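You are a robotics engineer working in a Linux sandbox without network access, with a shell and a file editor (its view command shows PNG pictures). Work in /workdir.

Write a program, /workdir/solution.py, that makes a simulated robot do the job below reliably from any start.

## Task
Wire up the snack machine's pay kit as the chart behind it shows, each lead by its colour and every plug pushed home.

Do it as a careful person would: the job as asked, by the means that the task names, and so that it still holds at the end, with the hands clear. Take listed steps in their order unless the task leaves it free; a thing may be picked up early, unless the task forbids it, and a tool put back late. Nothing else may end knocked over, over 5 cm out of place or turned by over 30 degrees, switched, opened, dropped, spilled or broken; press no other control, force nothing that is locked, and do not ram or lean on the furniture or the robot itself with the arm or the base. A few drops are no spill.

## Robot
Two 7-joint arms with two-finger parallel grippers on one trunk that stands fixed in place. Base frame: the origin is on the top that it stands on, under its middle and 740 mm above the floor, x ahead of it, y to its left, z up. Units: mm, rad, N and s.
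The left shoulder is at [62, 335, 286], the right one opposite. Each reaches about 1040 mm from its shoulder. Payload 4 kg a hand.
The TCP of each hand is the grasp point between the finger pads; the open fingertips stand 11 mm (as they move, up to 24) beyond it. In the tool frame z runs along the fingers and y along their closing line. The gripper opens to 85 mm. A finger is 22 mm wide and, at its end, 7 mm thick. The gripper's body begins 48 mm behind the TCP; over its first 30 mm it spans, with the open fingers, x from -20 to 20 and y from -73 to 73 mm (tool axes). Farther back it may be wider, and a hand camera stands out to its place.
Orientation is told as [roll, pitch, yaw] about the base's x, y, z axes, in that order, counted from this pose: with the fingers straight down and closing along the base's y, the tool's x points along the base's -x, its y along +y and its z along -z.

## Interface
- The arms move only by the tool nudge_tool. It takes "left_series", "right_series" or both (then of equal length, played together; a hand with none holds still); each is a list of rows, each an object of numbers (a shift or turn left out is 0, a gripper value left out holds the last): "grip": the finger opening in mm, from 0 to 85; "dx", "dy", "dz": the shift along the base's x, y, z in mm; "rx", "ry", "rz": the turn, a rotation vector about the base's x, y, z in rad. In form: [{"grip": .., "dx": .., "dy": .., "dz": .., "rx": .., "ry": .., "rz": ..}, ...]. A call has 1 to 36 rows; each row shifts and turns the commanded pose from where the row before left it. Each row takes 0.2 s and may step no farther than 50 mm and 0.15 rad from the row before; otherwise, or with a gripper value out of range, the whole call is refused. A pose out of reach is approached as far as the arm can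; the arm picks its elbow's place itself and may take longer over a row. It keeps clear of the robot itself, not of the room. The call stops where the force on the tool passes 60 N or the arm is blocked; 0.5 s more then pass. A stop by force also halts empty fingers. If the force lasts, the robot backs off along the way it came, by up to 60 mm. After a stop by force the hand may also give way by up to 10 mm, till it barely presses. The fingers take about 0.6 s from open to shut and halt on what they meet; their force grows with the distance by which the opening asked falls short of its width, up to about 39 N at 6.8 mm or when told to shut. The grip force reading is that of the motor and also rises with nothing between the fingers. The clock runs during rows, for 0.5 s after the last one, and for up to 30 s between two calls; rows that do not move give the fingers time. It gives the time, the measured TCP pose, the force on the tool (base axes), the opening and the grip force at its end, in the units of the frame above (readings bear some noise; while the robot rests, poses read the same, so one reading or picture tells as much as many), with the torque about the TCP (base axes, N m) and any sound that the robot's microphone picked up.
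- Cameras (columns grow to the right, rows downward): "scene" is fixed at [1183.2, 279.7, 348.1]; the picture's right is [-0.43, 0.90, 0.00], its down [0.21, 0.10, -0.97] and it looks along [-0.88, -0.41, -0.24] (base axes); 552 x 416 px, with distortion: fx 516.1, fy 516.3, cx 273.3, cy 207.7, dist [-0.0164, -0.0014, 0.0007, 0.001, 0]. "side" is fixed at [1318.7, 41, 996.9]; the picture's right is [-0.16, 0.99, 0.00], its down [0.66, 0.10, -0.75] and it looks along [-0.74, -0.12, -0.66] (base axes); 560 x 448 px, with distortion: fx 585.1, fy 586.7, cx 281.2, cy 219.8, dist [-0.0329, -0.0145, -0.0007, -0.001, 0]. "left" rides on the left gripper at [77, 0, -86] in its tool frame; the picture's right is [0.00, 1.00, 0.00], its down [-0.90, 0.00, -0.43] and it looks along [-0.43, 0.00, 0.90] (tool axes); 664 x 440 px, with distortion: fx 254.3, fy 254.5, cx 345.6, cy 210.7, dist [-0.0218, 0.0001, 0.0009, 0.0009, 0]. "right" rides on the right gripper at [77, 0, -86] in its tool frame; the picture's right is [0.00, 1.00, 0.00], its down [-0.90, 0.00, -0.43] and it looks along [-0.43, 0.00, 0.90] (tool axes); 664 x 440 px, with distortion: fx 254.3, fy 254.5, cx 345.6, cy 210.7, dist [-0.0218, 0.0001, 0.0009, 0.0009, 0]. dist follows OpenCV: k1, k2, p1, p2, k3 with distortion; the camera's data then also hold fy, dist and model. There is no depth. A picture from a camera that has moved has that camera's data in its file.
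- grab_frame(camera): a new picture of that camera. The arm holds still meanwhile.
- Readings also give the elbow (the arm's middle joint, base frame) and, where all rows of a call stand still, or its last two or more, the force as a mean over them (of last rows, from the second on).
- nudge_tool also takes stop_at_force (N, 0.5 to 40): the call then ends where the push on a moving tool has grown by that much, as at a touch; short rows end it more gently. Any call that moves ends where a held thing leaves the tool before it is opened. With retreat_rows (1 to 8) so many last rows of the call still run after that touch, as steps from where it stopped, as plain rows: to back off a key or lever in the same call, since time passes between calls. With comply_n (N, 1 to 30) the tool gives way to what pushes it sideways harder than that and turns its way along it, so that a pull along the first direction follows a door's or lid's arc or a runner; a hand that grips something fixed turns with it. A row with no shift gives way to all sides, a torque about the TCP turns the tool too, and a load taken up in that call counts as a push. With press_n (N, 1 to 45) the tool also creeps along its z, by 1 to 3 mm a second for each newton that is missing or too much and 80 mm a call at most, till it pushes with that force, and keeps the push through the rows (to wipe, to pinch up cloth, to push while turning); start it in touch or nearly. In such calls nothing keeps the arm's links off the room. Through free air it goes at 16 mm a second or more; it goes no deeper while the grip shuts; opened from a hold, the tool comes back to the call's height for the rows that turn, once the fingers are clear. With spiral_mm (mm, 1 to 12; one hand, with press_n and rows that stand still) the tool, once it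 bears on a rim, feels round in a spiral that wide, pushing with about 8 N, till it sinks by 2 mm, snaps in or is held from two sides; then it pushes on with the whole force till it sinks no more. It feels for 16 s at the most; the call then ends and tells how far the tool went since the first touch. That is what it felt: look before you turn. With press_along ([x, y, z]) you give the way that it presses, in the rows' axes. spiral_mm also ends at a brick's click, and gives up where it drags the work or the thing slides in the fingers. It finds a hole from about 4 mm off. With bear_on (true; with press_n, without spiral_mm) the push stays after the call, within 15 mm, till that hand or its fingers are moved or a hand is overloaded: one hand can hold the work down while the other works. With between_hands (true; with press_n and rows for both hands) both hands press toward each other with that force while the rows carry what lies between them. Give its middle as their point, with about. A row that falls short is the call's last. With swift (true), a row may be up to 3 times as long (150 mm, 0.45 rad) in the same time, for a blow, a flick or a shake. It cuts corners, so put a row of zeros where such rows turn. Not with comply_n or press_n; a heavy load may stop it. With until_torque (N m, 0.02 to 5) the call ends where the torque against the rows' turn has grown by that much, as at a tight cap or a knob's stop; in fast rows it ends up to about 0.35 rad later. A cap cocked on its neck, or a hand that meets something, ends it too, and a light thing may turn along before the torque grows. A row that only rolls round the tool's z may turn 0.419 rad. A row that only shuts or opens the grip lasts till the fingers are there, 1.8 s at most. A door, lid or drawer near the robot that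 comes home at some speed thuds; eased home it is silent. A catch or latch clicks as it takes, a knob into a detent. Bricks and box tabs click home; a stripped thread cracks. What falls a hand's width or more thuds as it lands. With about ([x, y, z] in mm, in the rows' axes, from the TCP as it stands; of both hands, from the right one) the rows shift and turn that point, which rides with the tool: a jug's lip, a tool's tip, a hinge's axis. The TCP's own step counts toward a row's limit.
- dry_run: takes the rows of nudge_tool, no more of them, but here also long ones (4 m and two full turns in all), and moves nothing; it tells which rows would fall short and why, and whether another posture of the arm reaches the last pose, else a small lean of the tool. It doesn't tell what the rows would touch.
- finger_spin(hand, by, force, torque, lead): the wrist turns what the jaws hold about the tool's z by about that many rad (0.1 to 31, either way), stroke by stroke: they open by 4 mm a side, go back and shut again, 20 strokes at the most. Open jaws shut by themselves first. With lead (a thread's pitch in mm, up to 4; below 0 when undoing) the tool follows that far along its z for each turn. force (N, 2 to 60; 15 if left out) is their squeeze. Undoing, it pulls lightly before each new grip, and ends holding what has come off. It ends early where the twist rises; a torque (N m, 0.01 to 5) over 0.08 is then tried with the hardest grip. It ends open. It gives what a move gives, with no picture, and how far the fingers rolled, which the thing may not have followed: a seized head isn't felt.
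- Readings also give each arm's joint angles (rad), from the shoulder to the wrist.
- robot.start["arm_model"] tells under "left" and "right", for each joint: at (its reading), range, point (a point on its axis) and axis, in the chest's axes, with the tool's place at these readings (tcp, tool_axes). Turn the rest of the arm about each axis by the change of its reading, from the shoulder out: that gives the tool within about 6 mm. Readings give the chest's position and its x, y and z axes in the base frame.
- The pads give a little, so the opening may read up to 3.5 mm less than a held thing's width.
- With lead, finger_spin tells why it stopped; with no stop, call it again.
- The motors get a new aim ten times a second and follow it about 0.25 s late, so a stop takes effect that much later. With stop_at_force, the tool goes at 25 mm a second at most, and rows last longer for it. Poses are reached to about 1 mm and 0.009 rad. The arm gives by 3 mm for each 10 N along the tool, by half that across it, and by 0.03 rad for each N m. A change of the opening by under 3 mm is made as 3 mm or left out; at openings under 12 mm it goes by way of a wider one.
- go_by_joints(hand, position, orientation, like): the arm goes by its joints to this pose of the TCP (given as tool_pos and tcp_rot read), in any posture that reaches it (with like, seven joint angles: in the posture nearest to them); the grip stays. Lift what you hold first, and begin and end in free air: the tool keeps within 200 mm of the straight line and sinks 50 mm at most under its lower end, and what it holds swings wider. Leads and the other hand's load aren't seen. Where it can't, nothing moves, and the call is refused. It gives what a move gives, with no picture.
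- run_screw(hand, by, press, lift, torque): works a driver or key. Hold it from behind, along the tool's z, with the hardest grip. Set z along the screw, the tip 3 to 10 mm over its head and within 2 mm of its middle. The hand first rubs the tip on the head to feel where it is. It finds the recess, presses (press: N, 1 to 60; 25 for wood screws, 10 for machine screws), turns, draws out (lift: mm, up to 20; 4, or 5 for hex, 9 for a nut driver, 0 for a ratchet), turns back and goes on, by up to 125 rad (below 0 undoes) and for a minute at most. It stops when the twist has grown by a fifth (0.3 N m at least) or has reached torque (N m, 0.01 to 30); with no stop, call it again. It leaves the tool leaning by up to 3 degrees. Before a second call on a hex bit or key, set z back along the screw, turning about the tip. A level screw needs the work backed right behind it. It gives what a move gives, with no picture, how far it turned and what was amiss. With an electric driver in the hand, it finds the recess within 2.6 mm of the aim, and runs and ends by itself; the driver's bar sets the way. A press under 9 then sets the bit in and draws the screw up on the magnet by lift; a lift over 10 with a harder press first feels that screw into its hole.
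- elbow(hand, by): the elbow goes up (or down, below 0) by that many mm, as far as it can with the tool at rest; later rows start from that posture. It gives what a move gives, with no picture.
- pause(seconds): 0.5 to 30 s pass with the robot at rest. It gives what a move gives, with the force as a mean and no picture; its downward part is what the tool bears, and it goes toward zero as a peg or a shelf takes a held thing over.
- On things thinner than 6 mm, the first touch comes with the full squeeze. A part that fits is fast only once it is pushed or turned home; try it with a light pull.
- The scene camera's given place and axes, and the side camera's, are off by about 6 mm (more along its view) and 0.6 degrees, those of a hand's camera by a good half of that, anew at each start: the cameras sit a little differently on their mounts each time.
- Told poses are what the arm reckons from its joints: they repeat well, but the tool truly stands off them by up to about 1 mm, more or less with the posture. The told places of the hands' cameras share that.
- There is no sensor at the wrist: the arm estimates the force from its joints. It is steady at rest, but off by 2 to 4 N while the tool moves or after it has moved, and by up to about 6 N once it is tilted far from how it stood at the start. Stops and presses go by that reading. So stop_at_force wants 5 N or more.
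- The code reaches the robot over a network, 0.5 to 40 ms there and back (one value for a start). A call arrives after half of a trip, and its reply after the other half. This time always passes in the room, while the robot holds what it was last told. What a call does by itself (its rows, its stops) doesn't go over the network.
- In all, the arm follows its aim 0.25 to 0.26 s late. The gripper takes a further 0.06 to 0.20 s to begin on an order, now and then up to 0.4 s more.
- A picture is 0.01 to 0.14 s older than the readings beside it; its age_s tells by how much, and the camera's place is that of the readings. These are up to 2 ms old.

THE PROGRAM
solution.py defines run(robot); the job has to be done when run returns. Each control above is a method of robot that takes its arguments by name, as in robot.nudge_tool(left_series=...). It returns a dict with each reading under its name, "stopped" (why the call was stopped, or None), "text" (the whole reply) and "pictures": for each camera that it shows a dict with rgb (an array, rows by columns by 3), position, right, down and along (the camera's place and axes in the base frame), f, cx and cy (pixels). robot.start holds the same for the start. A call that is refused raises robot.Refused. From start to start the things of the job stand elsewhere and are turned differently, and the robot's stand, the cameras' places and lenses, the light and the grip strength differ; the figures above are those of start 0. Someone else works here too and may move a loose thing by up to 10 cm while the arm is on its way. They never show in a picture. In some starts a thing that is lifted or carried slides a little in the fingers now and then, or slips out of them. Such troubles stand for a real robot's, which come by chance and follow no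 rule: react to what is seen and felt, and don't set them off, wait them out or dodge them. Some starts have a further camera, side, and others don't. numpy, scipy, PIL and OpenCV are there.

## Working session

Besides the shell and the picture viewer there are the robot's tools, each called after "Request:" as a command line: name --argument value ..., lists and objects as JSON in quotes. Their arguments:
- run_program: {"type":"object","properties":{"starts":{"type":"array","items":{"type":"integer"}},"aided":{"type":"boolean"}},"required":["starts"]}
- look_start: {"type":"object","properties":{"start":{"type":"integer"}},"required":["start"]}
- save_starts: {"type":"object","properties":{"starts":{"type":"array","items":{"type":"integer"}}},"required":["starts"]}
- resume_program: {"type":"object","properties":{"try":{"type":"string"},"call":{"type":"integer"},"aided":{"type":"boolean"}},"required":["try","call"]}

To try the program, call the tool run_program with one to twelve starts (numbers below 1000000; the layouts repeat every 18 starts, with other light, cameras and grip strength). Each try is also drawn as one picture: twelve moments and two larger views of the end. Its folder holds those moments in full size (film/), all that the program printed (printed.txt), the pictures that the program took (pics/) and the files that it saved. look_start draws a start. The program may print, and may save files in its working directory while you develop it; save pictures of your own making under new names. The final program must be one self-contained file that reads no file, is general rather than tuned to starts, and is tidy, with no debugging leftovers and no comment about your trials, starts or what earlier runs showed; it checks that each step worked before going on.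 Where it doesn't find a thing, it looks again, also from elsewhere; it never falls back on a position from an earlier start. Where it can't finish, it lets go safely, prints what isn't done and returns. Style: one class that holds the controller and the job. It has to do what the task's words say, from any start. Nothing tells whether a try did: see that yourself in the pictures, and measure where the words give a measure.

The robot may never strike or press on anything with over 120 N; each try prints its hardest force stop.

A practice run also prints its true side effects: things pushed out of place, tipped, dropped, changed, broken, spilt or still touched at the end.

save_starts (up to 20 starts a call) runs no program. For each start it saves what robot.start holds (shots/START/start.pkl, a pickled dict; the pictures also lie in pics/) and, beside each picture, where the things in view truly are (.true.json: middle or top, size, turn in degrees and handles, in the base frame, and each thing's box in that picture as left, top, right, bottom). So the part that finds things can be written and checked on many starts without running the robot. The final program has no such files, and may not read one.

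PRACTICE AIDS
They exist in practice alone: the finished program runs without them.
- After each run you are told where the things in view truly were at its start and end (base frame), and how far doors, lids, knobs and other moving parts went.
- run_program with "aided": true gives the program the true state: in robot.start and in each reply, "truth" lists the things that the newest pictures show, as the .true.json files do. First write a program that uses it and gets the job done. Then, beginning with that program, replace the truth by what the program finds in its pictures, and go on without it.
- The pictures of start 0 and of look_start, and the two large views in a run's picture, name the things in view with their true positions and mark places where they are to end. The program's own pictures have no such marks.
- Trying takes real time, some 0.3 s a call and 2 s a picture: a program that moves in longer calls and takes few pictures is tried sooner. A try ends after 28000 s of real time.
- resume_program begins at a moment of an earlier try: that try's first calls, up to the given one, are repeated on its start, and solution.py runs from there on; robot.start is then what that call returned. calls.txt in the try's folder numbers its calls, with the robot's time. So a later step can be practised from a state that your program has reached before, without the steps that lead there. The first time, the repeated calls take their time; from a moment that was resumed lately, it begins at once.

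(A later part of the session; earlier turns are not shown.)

Request:
run_program --starts '[324,325,326,327,328,329,330,331,332,333,334,335]'

```text
start 324: the program ran to its end; ended at 626 s after 341 calls; force stops 0; side effects: none; picture: runs/050_start324/film.png
truly, at the start (base frame, mm): red lead middle [354.0, -280.0, 5.0]; red plug middle [245.0, -209.0, 8.0], turned 25.0 degrees; red plug middle [372.0, -150.0, 8.0], turned 24.0 degrees; yellow lead middle [345.0, -260.0, 3.0]; yellow plug middle [154.0, -187.0, 8.0], turned 28.0 degrees; yellow plug middle [410.0, -59.0, 8.0], turned 23.0 degrees; green lead middle [631.0, -60.0, 3.0]; green plug middle [580.0, 63.0, 8.0], turned 53.0 degrees; green plug middle [501.0, -52.0, 8.0], turned 55.0 degrees; blue lead middle [529.0, -24.0, 3.0]; blue plug middle [526.0, 181.0, 8.0], turned 44.0 degrees; blue plug middle [324.0, -14.0, 8.0], turned 42.0 degrees
truly, at the end (base frame, mm): red lead middle [304.0, -145.0, 19.0]; red plug middle [186.0, -108.0, 40.0], turned 45.0 degrees; red plug middle [268.0, -27.0, 40.0], turned 46.0 degrees; yellow lead middle [333.0, -150.0, 14.0]; yellow plug middle [100.0, -192.0, 40.0], turned 45.0 degrees; yellow plug middle [372.0, 80.0, 40.0], turned 45.0 degrees; green lead middle [452.0, 13.0, 25.0]; green plug middle [454.0, 162.0, 40.0], turned 45.0 degrees; green plug middle [302.0, 10.0, 41.0], turned 46.0 degrees; blue lead middle [523.0, 25.0, 13.0]; blue plug middle [540.0, 245.0, 40.0], turned 45.0 degrees; blue plug middle [338.0, 43.0, 40.0], turned 45.0 degrees
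All eight plugs are home.

start 325: the program ran to its end; ended at 584 s after 333 calls; force stops 0; side effects: none; picture: runs/050_start325/film.png
truly, at the start (base frame, mm): red lead middle [297.0, -283.0, 3.0]; red plug middle [183.0, -219.0, 8.0], turned 28.0 degrees; red plug middle [307.0, -153.0, 8.0], turned 28.0 degrees; yellow lead middle [339.0, -294.0, 3.0]; yellow plug middle [135.0, -267.0, 8.0], turned 40.0 degrees; yellow plug middle [350.0, -88.0, 8.0], turned 40.0 degrees; green lead middle [596.0, -33.0, 4.0]; green plug middle [572.0, 98.0, 8.0], turned 40.0 degrees; green plug middle [470.0, 3.0, 8.0], turned 42.0 degrees; blue lead middle [620.0, 1.0, 3.0]; blue plug middle [582.0, 210.0, 8.0], turned 53.0 degrees; blue plug middle [423.0, -25.0, 8.0], turned 51.0 degrees
truly, at the end (base frame, mm): red lead middle [303.0, -145.0, 19.0]; red plug middle [186.0, -108.0, 40.0], turned 45.0 degrees; red plug middle [268.0, -27.0, 40.0], turned 45.0 degrees; yellow lead middle [334.0, -152.0, 15.0]; yellow plug middle [100.0, -192.0, 40.0], turned 45.0 degrees; yellow plug middle [373.0, 80.0, 40.0], turned 45.0 degrees; green lead middle [454.0, 16.0, 20.0]; green plug middle [454.0, 162.0, 40.0], turned 45.0 degrees; green plug middle [302.0, 10.0, 40.0], turned 46.0 degrees; blue lead middle [500.0, 29.0, 13.0]; blue plug middle [540.0, 245.0, 40.0], turned 45.0 degrees; blue plug middle [339.0, 43.0, 40.0], turned 45.0 degrees
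All eight plugs are home.

start 326: the program ran to its end; ended at 603 s after 337 calls; force stops 0; side effects: none; picture: runs/050_start326/film.png
truly, at the start (base frame, mm): red lead middle [292.0, -195.0, 3.0]; red plug middle [171.0, -147.0, 8.0], turned 36.0 degrees; red plug middle [285.0, -65.0, 8.0], turned 36.0 degrees; yellow lead middle [315.0, -258.0, 3.0]; yellow plug middle [112.0, -220.0, 8.0], turned 37.0 degrees; yellow plug middle [336.0, -53.0, 8.0], turned 37.0 degrees; green lead middle [563.0, 22.0, 3.0]; green plug middle [536.0, 151.0, 8.0], turned 44.0 degrees; green plug middle [435.0, 54.0, 8.0], turned 44.0 degrees; blue lead middle [582.0, -54.0, 3.0]; blue plug middle [652.0, 139.0, 8.0], turned 23.0 degrees; blue plug middle [394.0, 29.0, 8.0], turned 23.0 degrees
truly, at the end (base frame, mm): red lead middle [303.0, -145.0, 19.0]; red plug middle [186.0, -108.0, 40.0], turned 45.0 degrees; red plug middle [268.0, -27.0, 40.0], turned 46.0 degrees; yellow lead middle [326.0, -157.0, 14.0]; yellow plug middle [100.0, -192.0, 40.0], turned 45.0 degrees; yellow plug middle [373.0, 80.0, 40.0], turned 45.0 degrees; green lead middle [451.0, 13.0, 23.0]; green plug middle [454.0, 162.0, 40.0], turned 45.0 degrees; green plug middle [302.0, 10.0, 40.0], turned 46.0 degrees; blue lead middle [544.0, 40.0, 13.0]; blue plug middle [540.0, 245.0, 40.0], turned 45.0 degrees; blue plug middle [339.0, 44.0, 40.0], turned 45.0 degrees
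All eight plugs are home.

start 327: the program ran to its end; ended at 642 s after 361 calls; force stops 0; side effects: none; picture: runs/050_start327/film.png
truly, at the start (base frame, mm): red lead middle [264.0, -213.0, 3.0]; red plug middle [139.0, -176.0, 8.0], turned 41.0 degrees; red plug middle [244.0, -84.0, 8.0], turned 41.0 degrees; yellow lead middle [476.0, -218.0, -5.0]; yellow plug middle [272.0, -197.0, 8.0], turned 41.0 degrees; yellow plug middle [482.0, -12.0, 8.0], turned 41.0 degrees; green lead middle [503.0, -27.0, 3.0]; green plug middle [449.0, 93.0, 8.0], turned 56.0 degrees; green plug middle [371.0, -23.0, 8.0], turned 56.0 degrees; blue lead middle [617.0, -65.0, -3.0]; blue plug middle [595.0, 140.0, 8.0], turned 48.0 degrees; blue plug middle [412.0, -72.0, 8.0], turned 55.0 degrees
truly, at the end (base frame, mm): red lead middle [303.0, -146.0, 19.0]; red plug middle [186.0, -109.0, 40.0], turned 45.0 degrees; red plug middle [268.0, -27.0, 40.0], turned 45.0 degrees; yellow lead middle [334.0, -150.0, 13.0]; yellow plug middle [100.0, -192.0, 40.0], turned 45.0 degrees; yellow plug middle [372.0, 80.0, 40.0], turned 45.0 degrees; green lead middle [450.0, 13.0, 18.0]; green plug middle [453.0, 161.0, 40.0], turned 45.0 degrees; green plug middle [302.0, 10.0, 40.0], turned 45.0 degrees; blue lead middle [547.0, 43.0, 14.0]; blue plug middle [540.0, 245.0, 40.0], turned 45.0 degrees; blue plug middle [338.0, 44.0, 40.0], turned 45.0 degrees
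All eight plugs are home.

start 328: the program ran to its end; ended at 581 s after 326 calls; force stops 0; side effects: none; picture: runs/050_start328/film.png
truly, at the start (base frame, mm): red lead middle [287.0, -226.0, 3.0]; red plug middle [164.0, -182.0, 8.0], turned 38.0 degrees; red plug middle [275.0, -96.0, 8.0], turned 38.0 degrees; yellow lead middle [438.0, -279.0, -8.0]; yellow plug middle [234.0, -300.0, 8.0], turned 53.0 degrees; yellow plug middle [404.0, -77.0, 8.0], turned 53.0 degrees; green lead middle [569.0, -31.0, 3.0]; green plug middle [569.0, 101.0, 8.0], turned 32.0 degrees; green plug middle [451.0, 26.0, 8.0], turned 32.0 degrees; blue lead middle [592.0, -32.0, 3.0]; blue plug middle [616.0, 172.0, 8.0], turned 36.0 degrees; blue plug middle [390.0, 6.0, 8.0], turned 36.0 degrees
truly, at the end (base frame, mm): red lead middle [303.0, -145.0, 19.0]; red plug middle [186.0, -108.0, 40.0], turned 45.0 degrees; red plug middle [268.0, -27.0, 40.0], turned 46.0 degrees; yellow lead middle [330.0, -154.0, 14.0]; yellow plug middle [100.0, -192.0, 40.0], turned 45.0 degrees; yellow plug middle [373.0, 80.0, 40.0], turned 45.0 degrees; green lead middle [452.0, 13.0, 24.0]; green plug middle [454.0, 162.0, 40.0], turned 45.0 degrees; green plug middle [302.0, 10.0, 41.0], turned 46.0 degrees; blue lead middle [547.0, 43.0, 13.0]; blue plug middle [540.0, 245.0, 40.0], turned 45.0 degrees; blue plug middle [339.0, 44.0, 40.0], turned 45.0 degrees
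All eight plugs are home.

start 329: the program ran to its end; ended at 809 s after 434 calls; force stops 0; side effects: none; picture: runs/050_start329/film.png
truly, at the start (base frame, mm): red lead middle [451.0, -57.0, 3.0]; red plug middle [325.0, -88.0, 8.0], turned 71.0 degrees; red plug middle [369.0, 44.0, 8.0], turned 71.0 degrees; yellow lead middle [595.0, -122.0, -8.0]; yellow plug middle [391.0, -167.0, 8.0], turned 58.0 degrees; yellow plug middle [546.0, 76.0, 8.0], turned 62.0 degrees; green lead middle [766.0, 103.0, 4.0]; green plug middle [701.0, 218.0, 8.0], turned 62.0 degrees; green plug middle [634.0, 95.0, 8.0], turned 61.0 degrees; blue lead middle [652.0, 123.0, 3.0]; blue plug middle [656.0, 328.0, 8.0], turned 42.0 degrees; blue plug middle [448.0, 140.0, 8.0], turned 42.0 degrees
truly, at the end (base frame, mm): red lead middle [445.0, -4.0, 19.0]; red plug middle [328.0, 33.0, 40.0], turned 45.0 degrees; red plug middle [409.0, 114.0, 40.0], turned 45.0 degrees; yellow lead middle [475.0, -8.0, 14.0]; yellow plug middle [242.0, -50.0, 40.0], turned 45.0 degrees; yellow plug middle [514.0, 222.0, 40.0], turned 45.0 degrees; green lead middle [591.0, 153.0, 23.0]; green plug middle [595.0, 303.0, 40.0], turned 45.0 degrees; green plug middle [443.0, 151.0, 40.0], turned 45.0 degrees; blue lead middle [657.0, 163.0, 13.0]; blue plug middle [681.0, 386.0, 40.0], turned 45.0 degrees; blue plug middle [480.0, 185.0, 40.0], turned 44.0 degrees
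All eight plugs are home.

start 330: the program ran to its end; ended at 835 s after 453 calls; force stops 0; side effects: none; picture: runs/050_start330/film.png
truly, at the start (base frame, mm): red lead middle [568.0, -88.0, 3.0]; red plug middle [440.0, -114.0, 8.0], turned 69.0 degrees; red plug middle [490.0, 17.0, 8.0], turned 69.0 degrees; yellow lead middle [593.0, -134.0, -10.0]; yellow plug middle [392.0, -175.0, 8.0], turned 56.0 degrees; yellow plug middle [540.0, 63.0, 8.0], turned 58.0 degrees; green lead middle [754.0, 173.0, 3.0]; green plug middle [694.0, 291.0, 8.0], turned 59.0 degrees; green plug middle [622.0, 171.0, 8.0], turned 59.0 degrees; blue lead middle [776.0, 170.0, 3.0]; blue plug middle [696.0, 358.0, 8.0], turned 66.0 degrees; blue plug middle [582.0, 102.0, 8.0], turned 66.0 degrees
truly, at the end (base frame, mm): red lead middle [444.0, -4.0, 19.0]; red plug middle [328.0, 33.0, 40.0], turned 45.0 degrees; red plug middle [409.0, 114.0, 40.0], turned 45.0 degrees; yellow lead middle [472.0, -12.0, 15.0]; yellow plug middle [242.0, -50.0, 40.0], turned 45.0 degrees; yellow plug middle [514.0, 222.0, 40.0], turned 45.0 degrees; green lead middle [593.0, 154.0, 25.0]; green plug middle [595.0, 303.0, 40.0], turned 45.0 degrees; green plug middle [443.0, 151.0, 41.0], turned 45.0 degrees; blue lead middle [677.0, 175.0, 13.0]; blue plug middle [681.0, 386.0, 40.0], turned 45.0 degrees; blue plug middle [480.0, 185.0, 40.0], turned 45.0 degrees
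Setback: the left arm met something: stopped in row 4 (left hand): the held thing left the tool; the commanded pose is now the measured one.
All eight plugs are home.

start 331: the program ran to its end; ended at 801 s after 420 calls; force stops 0; side effects: none; picture: runs/050_start331/film.png
truly, at the start (base frame, mm): red lead middle [473.0, -49.0, 3.0]; red plug middle [344.0, -29.0, 8.0], turned 49.0 degrees; red plug middle [436.0, 77.0, 8.0], turned 49.0 degrees; yellow lead middle [517.0, -113.0, 3.0]; yellow plug middle [334.0, -94.0, 8.0], turned 48.0 degrees; yellow plug middle [523.0, 112.0, 8.0], turned 48.0 degrees; green lead middle [716.0, 204.0, 3.0]; green plug middle [641.0, 313.0, 8.0], turned 67.0 degrees; green plug middle [586.0, 185.0, 8.0], turned 67.0 degrees; blue lead middle [783.0, 80.0, -5.0]; blue plug middle [759.0, 282.0, 8.0], turned 50.0 degrees; blue plug middle [579.0, 68.0, 8.0], turned 50.0 degrees
truly, at the end (base frame, mm): red lead middle [445.0, -3.0, 19.0]; red plug middle [328.0, 33.0, 40.0], turned 46.0 degrees; red plug middle [409.0, 114.0, 40.0], turned 45.0 degrees; yellow lead middle [458.0, -24.0, 15.0]; yellow plug middle [241.0, -51.0, 40.0], turned 45.0 degrees; yellow plug middle [514.0, 222.0, 40.0], turned 46.0 degrees; green lead middle [591.0, 154.0, 20.0]; green plug middle [595.0, 303.0, 40.0], turned 45.0 degrees; green plug middle [443.0, 151.0, 40.0], turned 45.0 degrees; blue lead middle [676.0, 175.0, 13.0]; blue plug middle [681.0, 386.0, 40.0], turned 45.0 degrees; blue plug middle [480.0, 185.0, 40.0], turned 45.0 degrees
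All eight plugs are home.

start 332: the program ran to its end; ended at 754 s after 413 calls; force stops 0; side effects: none; picture: runs/050_start332/film.png
truly, at the start (base frame, mm): red lead middle [500.0, -73.0, 3.0]; red plug middle [380.0, -123.0, 8.0], turned 80.0 degrees; red plug middle [403.0, 15.0, 8.0], turned 80.0 degrees; yellow lead middle [543.0, -103.0, 3.0]; yellow plug middle [354.0, -190.0, 8.0], turned 71.0 degrees; yellow plug middle [444.0, 75.0, 8.0], turned 73.0 degrees; green lead middle [701.0, 98.0, 3.0]; green plug middle [637.0, 214.0, 8.0], turned 61.0 degrees; green plug middle [570.0, 91.0, 8.0], turned 62.0 degrees; blue lead middle [676.0, 104.0, 4.0]; blue plug middle [715.0, 306.0, 8.0], turned 29.0 degrees; blue plug middle [478.0, 159.0, 8.0], turned 37.0 degrees
truly, at the end (base frame, mm): red lead middle [445.0, -3.0, 19.0]; red plug middle [328.0, 33.0, 40.0], turned 45.0 degrees; red plug middle [409.0, 114.0, 40.0], turned 46.0 degrees; yellow lead middle [471.0, -11.0, 13.0]; yellow plug middle [242.0, -50.0, 40.0], turned 45.0 degrees; yellow plug middle [514.0, 222.0, 41.0], turned 45.0 degrees; green lead middle [592.0, 154.0, 22.0]; green plug middle [595.0, 303.0, 40.0], turned 45.0 degrees; green plug middle [443.0, 151.0, 40.0], turned 45.0 degrees; blue lead middle [673.0, 172.0, 13.0]; blue plug middle [681.0, 386.0, 40.0], turned 45.0 degrees; blue plug middle [480.0, 185.0, 40.0], turned 45.0 degrees
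Setback: the right arm met something: stopped in row 4 (right hand): the held thing left the tool; the commanded pose is now the measured one.
Setback: the right arm met something: stopped in row 4 (right hand): the held thing left the tool; the commanded pose is now the measured one.
All eight plugs are home.

start 333: the program ran to its end; ended at 615 s after 335 calls; force stops 0; side effects: none; picture: runs/050_start333/film.png
truly, at the start (base frame, mm): red lead middle [364.0, -152.0, 3.0]; red plug middle [240.0, -194.0, 8.0], turned 76.0 degrees; red plug middle [273.0, -58.0, 8.0], turned 76.0 degrees; yellow lead middle [332.0, -218.0, 3.0]; yellow plug middle [127.0, -237.0, 8.0], turned 53.0 degrees; yellow plug middle [297.0, -15.0, 8.0], turned 53.0 degrees; green lead middle [527.0, -10.0, 4.0]; green plug middle [447.0, 87.0, 8.0], turned 71.0 degrees; green plug middle [392.0, -41.0, 8.0], turned 76.0 degrees; blue lead middle [628.0, -65.0, -4.0]; blue plug middle [666.0, 139.0, 8.0], turned 32.0 degrees; blue plug middle [436.0, -15.0, 8.0], turned 28.0 degrees
truly, at the end (base frame, mm): red lead middle [303.0, -146.0, 19.0]; red plug middle [186.0, -109.0, 40.0], turned 44.0 degrees; red plug middle [268.0, -27.0, 40.0], turned 45.0 degrees; yellow lead middle [327.0, -157.0, 14.0]; yellow plug middle [100.0, -192.0, 40.0], turned 45.0 degrees; yellow plug middle [372.0, 80.0, 40.0], turned 45.0 degrees; green lead middle [444.0, 8.0, 24.0]; green plug middle [454.0, 162.0, 40.0], turned 45.0 degrees; green plug middle [302.0, 10.0, 40.0], turned 45.0 degrees; blue lead middle [559.0, 56.0, 14.0]; blue plug middle [540.0, 245.0, 40.0], turned 45.0 degrees; blue plug middle [338.0, 44.0, 40.0], turned 45.0 degrees
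All eight plugs are home.

start 334: the program ran to its end; ended at 655 s after 353 calls; force stops 0; side effects: none; picture: runs/050_start334/film.png
truly, at the start (base frame, mm): red lead middle [250.0, -191.0, 3.0]; red plug middle [130.0, -138.0, 8.0], turned 34.0 degrees; red plug middle [247.0, -60.0, 8.0], turned 34.0 degrees; yellow lead middle [392.0, -249.0, 3.0]; yellow plug middle [189.0, -284.0, 8.0], turned 57.0 degrees; yellow plug middle [341.0, -49.0, 8.0], turned 57.0 degrees; green lead middle [584.0, -93.0, 3.0]; green plug middle [518.0, 21.0, 8.0], turned 62.0 degrees; green plug middle [453.0, -103.0, 8.0], turned 62.0 degrees; blue lead middle [576.0, -32.0, 3.0]; blue plug middle [640.0, 163.0, 8.0], turned 22.0 degrees; blue plug middle [381.0, 57.0, 8.0], turned 22.0 degrees
truly, at the end (base frame, mm): red lead middle [300.0, -147.0, 19.0]; red plug middle [186.0, -108.0, 40.0], turned 45.0 degrees; red plug middle [268.0, -27.0, 40.0], turned 46.0 degrees; yellow lead middle [331.0, -154.0, 15.0]; yellow plug middle [100.0, -192.0, 40.0], turned 45.0 degrees; yellow plug middle [373.0, 80.0, 40.0], turned 46.0 degrees; green lead middle [455.0, 16.0, 21.0]; green plug middle [454.0, 161.0, 40.0], turned 45.0 degrees; green plug middle [302.0, 10.0, 40.0], turned 46.0 degrees; blue lead middle [501.0, 30.0, 14.0]; blue plug middle [540.0, 245.0, 40.0], turned 45.0 degrees; blue plug middle [338.0, 43.0, 40.0], turned 45.0 degrees
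All eight plugs are home.

start 335: the program ran to its end; ended at 639 s after 354 calls; force stops 0; side effects: none; picture: runs/050_start335/film.png
truly, at the start (base frame, mm): red lead middle [315.0, -220.0, 3.0]; red plug middle [185.0, -210.0, 8.0], turned 53.0 degrees; red plug middle [269.0, -98.0, 8.0], turned 53.0 degrees; yellow lead middle [304.0, -276.0, 3.0]; yellow plug middle [104.0, -224.0, 8.0], turned 33.0 degrees; yellow plug middle [340.0, -72.0, 8.0], turned 33.0 degrees; green lead middle [468.0, 2.0, 3.0]; green plug middle [412.0, 120.0, 8.0], turned 56.0 degrees; green plug middle [334.0, 3.0, 8.0], turned 56.0 degrees; blue lead middle [646.0, -61.0, -6.0]; blue plug middle [617.0, 140.0, 8.0], turned 51.0 degrees; blue plug middle [442.0, -78.0, 8.0], turned 51.0 degrees
truly, at the end (base frame, mm): red lead middle [303.0, -145.0, 19.0]; red plug middle [186.0, -109.0, 40.0], turned 45.0 degrees; red plug middle [268.0, -27.0, 40.0], turned 46.0 degrees; yellow lead middle [329.0, -154.0, 14.0]; yellow plug middle [100.0, -192.0, 40.0], turned 45.0 degrees; yellow plug middle [372.0, 80.0, 40.0], turned 45.0 degrees; green lead middle [452.0, 15.0, 18.0]; green plug middle [454.0, 162.0, 40.0], turned 45.0 degrees; green plug middle [302.0, 10.0, 40.0], turned 45.0 degrees; blue lead middle [549.0, 46.0, 14.0]; blue plug middle [540.0, 245.0, 40.0], turned 45.0 degrees; blue plug middle [339.0, 44.0, 40.0], turned 45.0 degrees
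All eight plugs are home.
```

View /workdir/runs/050_start332/film.png

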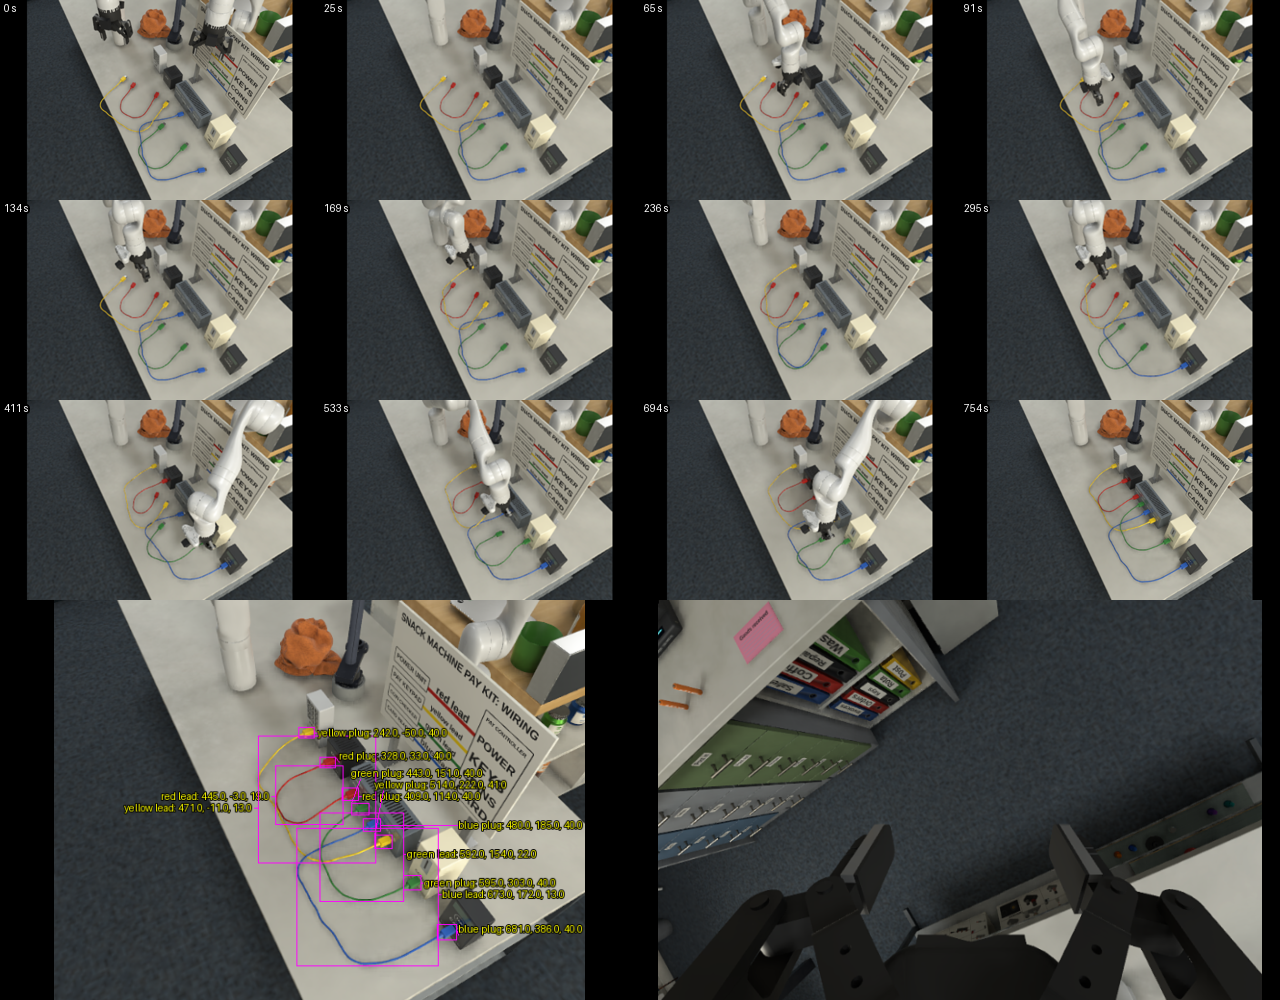

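```bash
cd /workdir && for s in 330 332; do echo == $s; grep -n -B3 -A3 "left the tool" runs/050_start$s/calls.txt | cut -c1-260 | head -40; done; head -5 runs/050_start332/calls.txt | cut -c1-250
```

```text
== 330
== 332
1 1.8 s nudge_tool
2 3.5 s nudge_tool
3 3.5 s grab_frame
4 5.6 s grab_frame
5 12.0 s go_by_joints
```

```bash
cd /workdir && grep -l -E "left the tool|slipped out" runs/*/printed.txt | while read f; do echo "$f $(grep -c -E 'left the tool|slipped out' $f) | $(grep -c Setback $f) | $(tail -1 $f | cut -c1-70)"; done; cat scramble.py; cat log.py | head -60
```

```text
runs/025_start1/printed.txt 1 | 1 | All eight plugs are home.
runs/028_start26/printed.txt 1 | 22 | All eight plugs are home.
runs/032_start45/printed.txt 1 | 1 | All eight plugs are home.
runs/036_start72/printed.txt 1 | 1 | All eight plugs are home.
runs/044_start223/printed.txt 1 | 1 | All eight plugs are home.
runs/044_start224/printed.txt 1 | 2 | All eight plugs are home.
runs/046_start286/printed.txt 1 | 2 | All eight plugs are home.
runs/047_start131/printed.txt 1 | 1 | All eight plugs are home.
runs/050_start330/printed.txt 1 | 1 | All eight plugs are home.
runs/050_start332/printed.txt 2 | 2 | All eight plugs are home.


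def scramble(w):
    r=np.random.default_rng(int(abs(np.sum(w.robot.start['pictures']['scene']['rgb'].astype(np.int64))))%100000)
    done=0
    for colour in r.permutation(COLOURS):
        if done>=3: break
        shift=None;moved=[]
        for k in range(2):
            w.survey()
            P=[p for p in w.loose if p['colour']==colour and p['socket'] not in moved]
            if not P: break
            r.shuffle(P);plan=None
            for plug in P:
                here=relative(w.kit,plug['pose']);n=300
                if shift is None:
                    a=r.uniform(0,2*np.pi,n);d=r.uniform(45,110,n);S=np.c_[d*np.cos(a),d*np.sin(a),r.normal(0,.3,n).clip(-.6,.6)]
                else: S=shift+r.normal(size=(n,3))*[1,1,.003]*np.linspace(5,35,n)[:,None]
                loc=frame(here[0,3]+S[:,0],here[1,3]+S[:,1],PLUG_Z,S[:,2]);spots=w.kit@loc
                side=np.sign(w.sockets[plug['socket']]['x']-w.sockets[plug['socket']^1]['x'])
                span=side*(loc[:,0,3]-relative(w.kit,plug['partner'])[0,3]);L=w.sockets[plug['socket']]['length']
                ok=(loc[:,1,3]<-30)&(loc[:,1,3]>-205)&(abs(loc[:,0,3])<345)&(apart(spots[:,None],w.other_plugs(plug)).min(1)>45)&(w.crowding(plug,spots,26)==0)&(span>.2*L)&(span<.55*L)
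                if shift is None:
                    o=relative(w.kit,plug['partner'])[:2,3]+S[:,:2];ok&=(o[:,1]<-30)&(o[:,1]>-205)&(abs(o[:,0])<345)
                ok=np.flatnonzero(ok)[:12]
                if not len(ok) or covered(plug,w.leads): continue
                plans=[]
                for hand in HANDS:
                    take,above=w.reach_loose(hand,plug,MOVING_GRIPS)
                    take=np.minimum(take,20)-np.abs(MOVING_GRIPS-[5,0,4,3])@[.5,.1,1,0]-25*(MOVING_GRIPS[:,1]%180!=0)
                    best=[i for i in np.argsort(-take)[:4] if np.isfinite(take[i])]
                    if best:
                        put,entries=w.reach_table(hand,spots[ok],MOVING_GRIPS[best],above[best,2])
                        merit=take[best]+np.minimum(put,15)-w.carry_cost(hand,above[best],entries)-2*np.arange(len(ok))[:,None]
                        plans+=[dict(act=w.relocate,merit=merit[i,j],hand=hand,grip=MOVING_GRIPS[best[j]],above=above[best[j]],entry=entries[i,j],spot=spots[ok[i]],S=S[ok[i]]) for i,j in np.argwhere(np.isfinite(merit))]
                plan=w.best_of(plug,plans)
                if plan is not None and plan['merit']>-40: break
                plan=None
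            if plan is None: break
            w.L('SCR',colour,kp(w,plug['pose']),kp(w,plan['spot']))
            try: w.attempt(plan)
            except RuntimeError as e: w.L('SCRFAIL',e);break
            shift=plan['S'];moved.append(plug['socket']);done+=.5
    w.carried.clear();w.failures.clear();w.remedies.clear()
    for s in w.sockets: s['used']=[]
    w.park();w.look('side');w.L('SCRAMBLED')
_wire=Dev.wire
def wire(s):
    scramble(s);_wire(s)
Dev.wire=wire


np.set_printoptions(precision=2,suppress=True,linewidth=200)
def kp(w,p):
    r=relative(w.kit,p);return f"({r[0,3]:.1f},{r[1,3]:.1f},{r[2,3]:.1f},{np.degrees(yaw_of(r)):.0f})"
class Dev(Wiring):
    def L(s,*a):
        with open('log.txt','a') as f: print(f"[{s.robot.n} t{s.reading['time']:.0f}]",*a,file=f)
    def set_kit(s,*a,**k):
        super().set_kit(*a,**k);s.L('kit',np.array([*s.kit[:2,3],np.degrees(yaw_of(s.kit))]))
    def overviews(s):
        v=super().overviews();s.L('VIEWS',*['%.0f,%.0f,%.0f:%.2f'%(*p['kit'][:2,3],np.degrees(yaw_of(p['kit'])),p['quality']) for p in v]);return v
    def calibrate(s,h):
        super().calibrate(h);s.L('cal',h,s.camera_shift[h])
    def survey(s,*a,**k):
        n=s.robot.pics;super().survey(*a,**k);s.L('survey',s.robot.pics-n,*[p['colour'][0]+kp(s,p['pose'])+f"q{p['quality']:.2f}"+'T'*p['tipped'] for p in s.loose])
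    def choose(s):
        with open('state.pkl','ab') as f: pickle.dump((s.robot.n,dict({k:v for k,v in s.__dict__.items() if k not in('robot','reading','remedies')},plugged={i:dict(p,act=None) for i,p in s.plugged.items()})),f)
        t=time.process_time();plan=super().choose()
        if plan is None: s.L('NOPLAN');return None
        plug=plan['plug'];so=plug['socket']
        s.L('PLAN',plug['colour'],kp(s,plug['pose']),'->',s.sockets[so]['x'],plan['act'].__name__,plan['hand'],plan.get('grip'),f"m{plan['merit']:.0f}",'spot'+kp(s,plan['spot']) if 'spot' in plan else 'at'+kp(s,plan['tool'])+str(plan['pull']@s.kit[:3,:3]) if 'pull' in plan else '',f"h{s.harm_done(plug,[s.home(so)]).sum():.1f}/{plan.get('harm',0):.1f}",'COV'*int(covered(plug,s.leads)),f'{time.process_time()-t:.0f}s')
        return plan
    def plug_in_hand(s,*a,**k):
        try: return super().plug_in_hand(*a,**k)
        finally: s.L('  inhand',LQ[1],f'q{LQ[0]:.2f}',f'w{s.opening(a[0]):.1f}')
    def aim(s,*a):
        r=super().aim(*a);s.L('  aim',kp(s,r));return r
    def nudge(s,h,rows,**o):
        super().nudge(h,rows,**o)
        if 'press_n' in o or s.reading['stopped'] or s.reading.get('heard'):
            s.L('  nudge',{k:v for k,v in o.items() if k not in('press_along','about')},kp(s,s.tool(h)@(s.held if s.held is not None else np.eye(4))),s.force(h)@s.kit[:3,:3],s.reading.get('heard'),(s.reading['stopped'] or '')[:60])
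    def check_seated(s):
        s.G={};super().check_seated();s.L('seated',*['%.2f/%.1f'%s.G.get(i,(0,0)) for i in range(8)],'proud',sorted(s.proud))
    def sight_seated(s,p):
        r=super().sight_seated(p)
        for i,v in r.items(): s.G[i]=max(s.G.get(i,v),v)
        return r
    def mend(s,plan):
        s.L('MEND',plan['plug']['socket']);super().mend(plan)
    def command(s,c,**k):
        try: super().command(c,**k)
        except RuntimeError as e: s.L('REFUSED',e);raise
        if 'leant on' in s.reading['text']: s.L('LEANT',s.reading['text'][-200:].replace('\n',' '))
        if 'like' in k and (s.reading['stopped'] or s.reading.get('heard')): s.L('GO',s.reading['stopped'],s.reading.get('heard'))
    def flatten(s,h):
        z=s.tool(h)[2,3];super().flatten(h);s.L('FLAT',f'{s.tool(h)[2,3]-z:.1f}')
    def way_up(s,*a):
        r=super().way_up(*a)
        if r is None or len(r)>1: s.L('BACK',r is not None)
        return r
    def recover(s,*a):
        s.L('RECOVER');super().recover(*a)
    def travel(s,h,goal):
        n=s.robot.n;super().travel(h,goal)
        g=s.clearance(h,s.joints(h)[None],s.joints(OTHER[h]),30)[0][0]
        if s.robot.n>n and g<25: s.L('  travel',h,f'off {np.abs(s.joints(h)-goal).max():.3f} gap {g:.0f}')
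LQ=[0];LF=[];_fp=fit_plug
def fit_plug(*a,**k):
    r=_fp(*a,**k);LQ[:]=r[1],r[0];LF.append(r);del LF[:-80];return r
```

```bash
cd /workdir && grep -h -E "left the tool|slipped out|does not sit" runs/0[2-5]*/printed.txt | cut -c1-120 | sort | uniq -c; for r in 025_start1 032_start45 036_start72 044_start223 044_start224 046_start286 047_start131; do echo == $r; grep -B3 -A3 -m1 -E "held thing left|RECOVER" runs/$r/log.txt | cut -c1-210; done; cat dev.py; tail -12 log.py
```

```text
      7 Setback: the blue plug does not sit right in the fingers.
     12 Setback: the green plug does not sit right in the fingers.
      1 Setback: the left arm met something: stopped (left hand): the held thing left the tool; the commanded pose is now the me
      6 Setback: the left arm met something: stopped in row 4 (left hand): the held thing left the tool; the commanded pose is n
      2 Setback: the red plug does not sit right in the fingers.
      4 Setback: the right arm met something: stopped in row 4 (right hand): the held thing left the tool; the commanded pose is
      2 Setback: the yellow plug does not sit right in the fingers.
== 025_start1
[90 t194]   nudge {'press_n': 3} (-309.7,-14.3,39.8,-1) [ 1.49 -2.47  1.9 ] None 
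[102 t216] survey 2 r(-269.2,-89.5,7.2,-16)q0.80 r(-135.0,-131.1,7.2,-16)q0.78 y(-58.7,-116.6,7.2,-4)q0.73 g(90.2,-136.9,7.2,-2)q0.80 g(229.2,-140.8,7.2,-5)q0.65 b(36.8,-121.7,7.2,7)q0.81 b(314.6,-66.5,7.2,8)q0
[102 t216] PLAN blue (314.6,-66.5,7.2,8) -> 310 plug_in left [13.   0.   8.   4.5] m26  h0.0/0.0  0s
[112 t236]   nudge {} (316.1,-67.9,66.8,7) [ 0.   -0.14 -0.5 ] None stopped in row 4 (left hand): the held thing left the tool; 
[112 t236] RECOVER
[114 t238] PRINT Setback: the left arm met something: stopped in row 4 (left hand): the held thing left the tool; the commanded pose is now the measured one.
[123 t257] survey 2 r(-269.3,-88.6,7.2,-16)q0.70 r(-135.2,-131.4,7.2,-16)q0.78 y(-58.8,-116.9,7.2,-5)q0.72 g(90.1,-137.2,7.2,-1)q0.80 g(229.2,-141.1,7.2,-5)q0.66 b(36.9,-122.1,7.2,6)q0.79 b(323.5,-53.9,7.2,-0)q
== 032_start45
[301 t553]   nudge {'press_n': 3} (-26.0,-13.6,39.8,0) [ 0.2  -3.18  1.7 ] None 
[307 t562] survey 1 b(120.0,-86.8,7.2,-14)q0.63
[307 t562] PLAN blue (120.0,-86.8,7.2,-14) -> 25 plug_in right [13.   0.   8.   4.5] m37  h0.0/0.0  0s
[315 t573]   nudge {} (120.1,-88.7,67.1,-13) [ 2.69 -0.57  0.4 ] None stopped in row 4 (right hand): the held thing left the tool;
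[315 t573] RECOVER
[317 t576] PRINT Setback: the right arm met something: stopped in row 4 (right hand): the held thing left the tool; the commanded pose is now the measured one.
[320 t580] survey 1 b(120.2,-81.3,7.2,-15)q0.73
== 036_start72
[203 t372] PLAN green (71.4,-193.4,7.2,35) -> -25 relocate right [0 0 4 3] m46 spot(120.0,-160.0,7.2,-0) h2.0/0.0  15s
[219 t411] survey 1 y(3.3,-137.8,7.2,-22)q0.75 g(115.4,-156.7,7.2,9)q0.77 b(-25.3,-44.2,7.2,-1)q0.69 b(256.1,-47.8,7.2,-6)q0.63
[219 t411] PLAN blue (256.1,-47.8,7.2,-6) -> 310 plug_in left [13.   0.   8.   4.5] m26  h0.0/0.0  0s
[232 t432]   nudge {} (254.2,-48.1,67.9,-2) [-1.28 -3.39 -0.3 ] None stopped in row 4 (left hand): the held thing left the tool; 
[232 t432] RECOVER
[234 t434] PRINT Setback: the left arm met something: stopped in row 4 (left hand): the held thing left the tool; the commanded pose is now the measured one.
[243 t450] survey 2 y(1.8,-138.7,7.2,-22)q0.84 g(110.5,-154.0,7.2,15)q0.85 b(-24.6,-45.1,7.2,-3)q0.79 b(255.5,-39.1,7.2,-0)q0.69
== 044_start223
[253 t469]   nudge {'press_n': 3} (26.6,-12.8,39.5,0) [ 1.23 -2.75 -0.4 ] None 
[259 t477] survey 1 y(-31.5,-198.8,7.2,0)q0.81 g(219.1,-34.2,7.2,-36)q0.59
[259 t477] PLAN green (219.1,-34.2,7.2,-36) -> 190 plug_in left [11.5  0.   8.   4.7] m-0  h0.0/0.0  0s
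[272 t497]   nudge {} (223.3,-36.7,67.3,-35) [ 0.28  0.   -0.4 ] None stopped in row 4 (left hand): the held thing left the tool; 
[272 t497] RECOVER
[274 t500] PRINT Setback: the left arm met something: stopped in row 4 (left hand): the held thing left the tool; the commanded pose is now the measured one.
[280 t510] survey 1 y(-32.1,-198.0,7.2,0)q0.83 g(206.1,-22.3,7.2,-32)q0.61
== 044_start224
[176 t342]   nudge {'stop_at_force': 6} (90.5,-47.4,23.4,-0) [-0.56 -1.42  3.5 ] None stopped in row 1 (left hand): the force on the tool changed 
[184 t357] survey 1 r(-149.2,-80.3,7.2,40)q0.74 y(-74.9,-69.0,7.2,33)q0.74 g(20.8,-146.8,7.2,12)q0.82 g(85.6,-49.9,7.2,22)q0.73 b(6.0,-31.9,7.2,-12)q0.68
[184 t357] PLAN green (85.6,-49.9,7.2,22) -> 190 plug_in left [11.5  0.   8.   4.7] m-1  h0.0/0.0  0s
[197 t379]   nudge {} (85.8,-48.8,66.8,22) [-0.91 -1.06  2.1 ] None stopped in row 4 (left hand): the held thing left the tool; 
[197 t379] RECOVER
[199 t382] PRINT Setback: the left arm met something: stopped in row 4 (left hand): the held thing left the tool; the commanded pose is now the measured one.
[205 t394] survey 1 r(-149.3,-80.3,7.2,41)q0.74 y(-74.9,-69.2,7.2,33)q0.74 g(20.9,-146.9,7.2,11)q0.79 g(104.1,-36.0,7.2,15)q0.70 b(6.1,-31.8,7.2,-12)q0.66
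== 046_start286
[248 t473] PLAN green (232.6,-123.3,7.2,-26) -> 190 relocate right [ 50 -20   0   3] m-32 spot(150.0,-48.0,7.2,-0) h0.0/0.0  1s
[267 t509] survey 1 y(-42.4,-146.9,7.2,-0)q0.77 g(98.2,-78.9,7.2,-49)q0.64 g(152.7,-42.3,7.2,-10)q0.67
[267 t509] PLAN green (152.7,-42.3,7.2,-10) -> 190 plug_in left [11.5  0.   8.   4.7] m-2  h0.0/0.0  0s
[280 t529]   nudge {} (152.0,-40.5,67.4,-9) [ 1.7  -1.69 -2.2 ] None stopped in row 4 (left hand): the held thing left the tool; 
[280 t529] RECOVER
[282 t532] PRINT Setback: the left arm met something: stopped in row 4 (left hand): the held thing left the tool; the commanded pose is now the measured one.
[287 t541] survey 1 y(-42.3,-146.8,7.2,0)q0.77 g(98.4,-78.7,7.2,-50)q0.64 g(149.5,-50.4,7.2,1)q0.68
== 047_start131
[72 t150]   nudge {'press_n': 3} (-191.0,-14.5,39.9,0) [ 0.17 -4.24  0.4 ] None 
[84 t171] survey 3 r(-151.7,-35.4,7.2,31)q0.72 y(-285.1,-202.8,7.2,14)q0.85 y(-2.6,-139.1,7.2,17)q0.76 g(73.8,-187.9,7.2,17)q0.82 g(205.7,-148.1,7.2,17)q0.79 b(-28.1,-22.8,7.2,-2)q0.69 b(250.6,-36.5,7.2,-3)q0.7
[84 t171] PLAN yellow (-285.1,-202.8,7.2,14) -> -310 plug_in right [13.   0.   8.   4.5] m34  h0.0/0.0  1s
[94 t190]   nudge {} (-285.3,-202.1,67.7,14) [-0.01  1.27 -0.4 ] None stopped in row 4 (right hand): the held thing left the tool;
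[94 t190] RECOVER
[96 t193] PRINT Setback: the right arm met something: stopped in row 4 (right hand): the held thing left the tool; the commanded pose is now the measured one.
[106 t212] survey 2 r(-152.4,-35.9,7.2,31)q0.67 y(-292.6,-204.9,7.2,22)q0.77 y(-4.5,-139.9,7.2,18)q0.75 g(71.1,-188.5,7.2,16)q0.79 g(205.5,-148.1,7.2,17)q0.80 b(-28.2,-22.5,7.2,-2)q0.68 b(250.3,-36.6,7.2,-2)q0.


import pickle,time
class Rec:
    def __init__(s,robot): s.r=robot;s.start=robot.start;s.Refused=robot.Refused;s.last=robot.start;s.n=0;s.pics=0
    def __getattr__(s,name):
        def call(**kw):
            r=getattr(s.r,name)(**kw);s.n+=1
            if name=='grab_frame':
                s.pics+=1;p=dict(r['pictures'][kw['camera']]);p['cam']=kw['camera'];p['n']=s.n
                p['read']={k:v for k,v in s.last.items() if k not in('pictures','text','arm_model')}
                p['png']=cv2.imencode('.png',p.pop('rgb'))[1]
                with open('shots.pkl','ab') as f: pickle.dump(p,f)
            elif name!='dry_run':
                s.last=r
                with open('reads.pkl','ab') as f: pickle.dump((s.n,name,kw,{k:v for k,v in r.items() if k not in('pictures','arm_model')}),f)
            return r
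        return call
_fs=fit_socket
def fit_socket(picture,kit,socket,span):
    r=_fs(picture,kit,socket,span)
    if span<8: W.L('  socket',socket['x'],r[0],f'q{r[1]:.2f}')
    return r
_print=print
def print(*a,**k):
    if 'file' not in k: W.L('PRINT',*a)
    _print(*a,**k)
def run(robot):
    global W
    W=Dev(Rec(robot));W.run()
```

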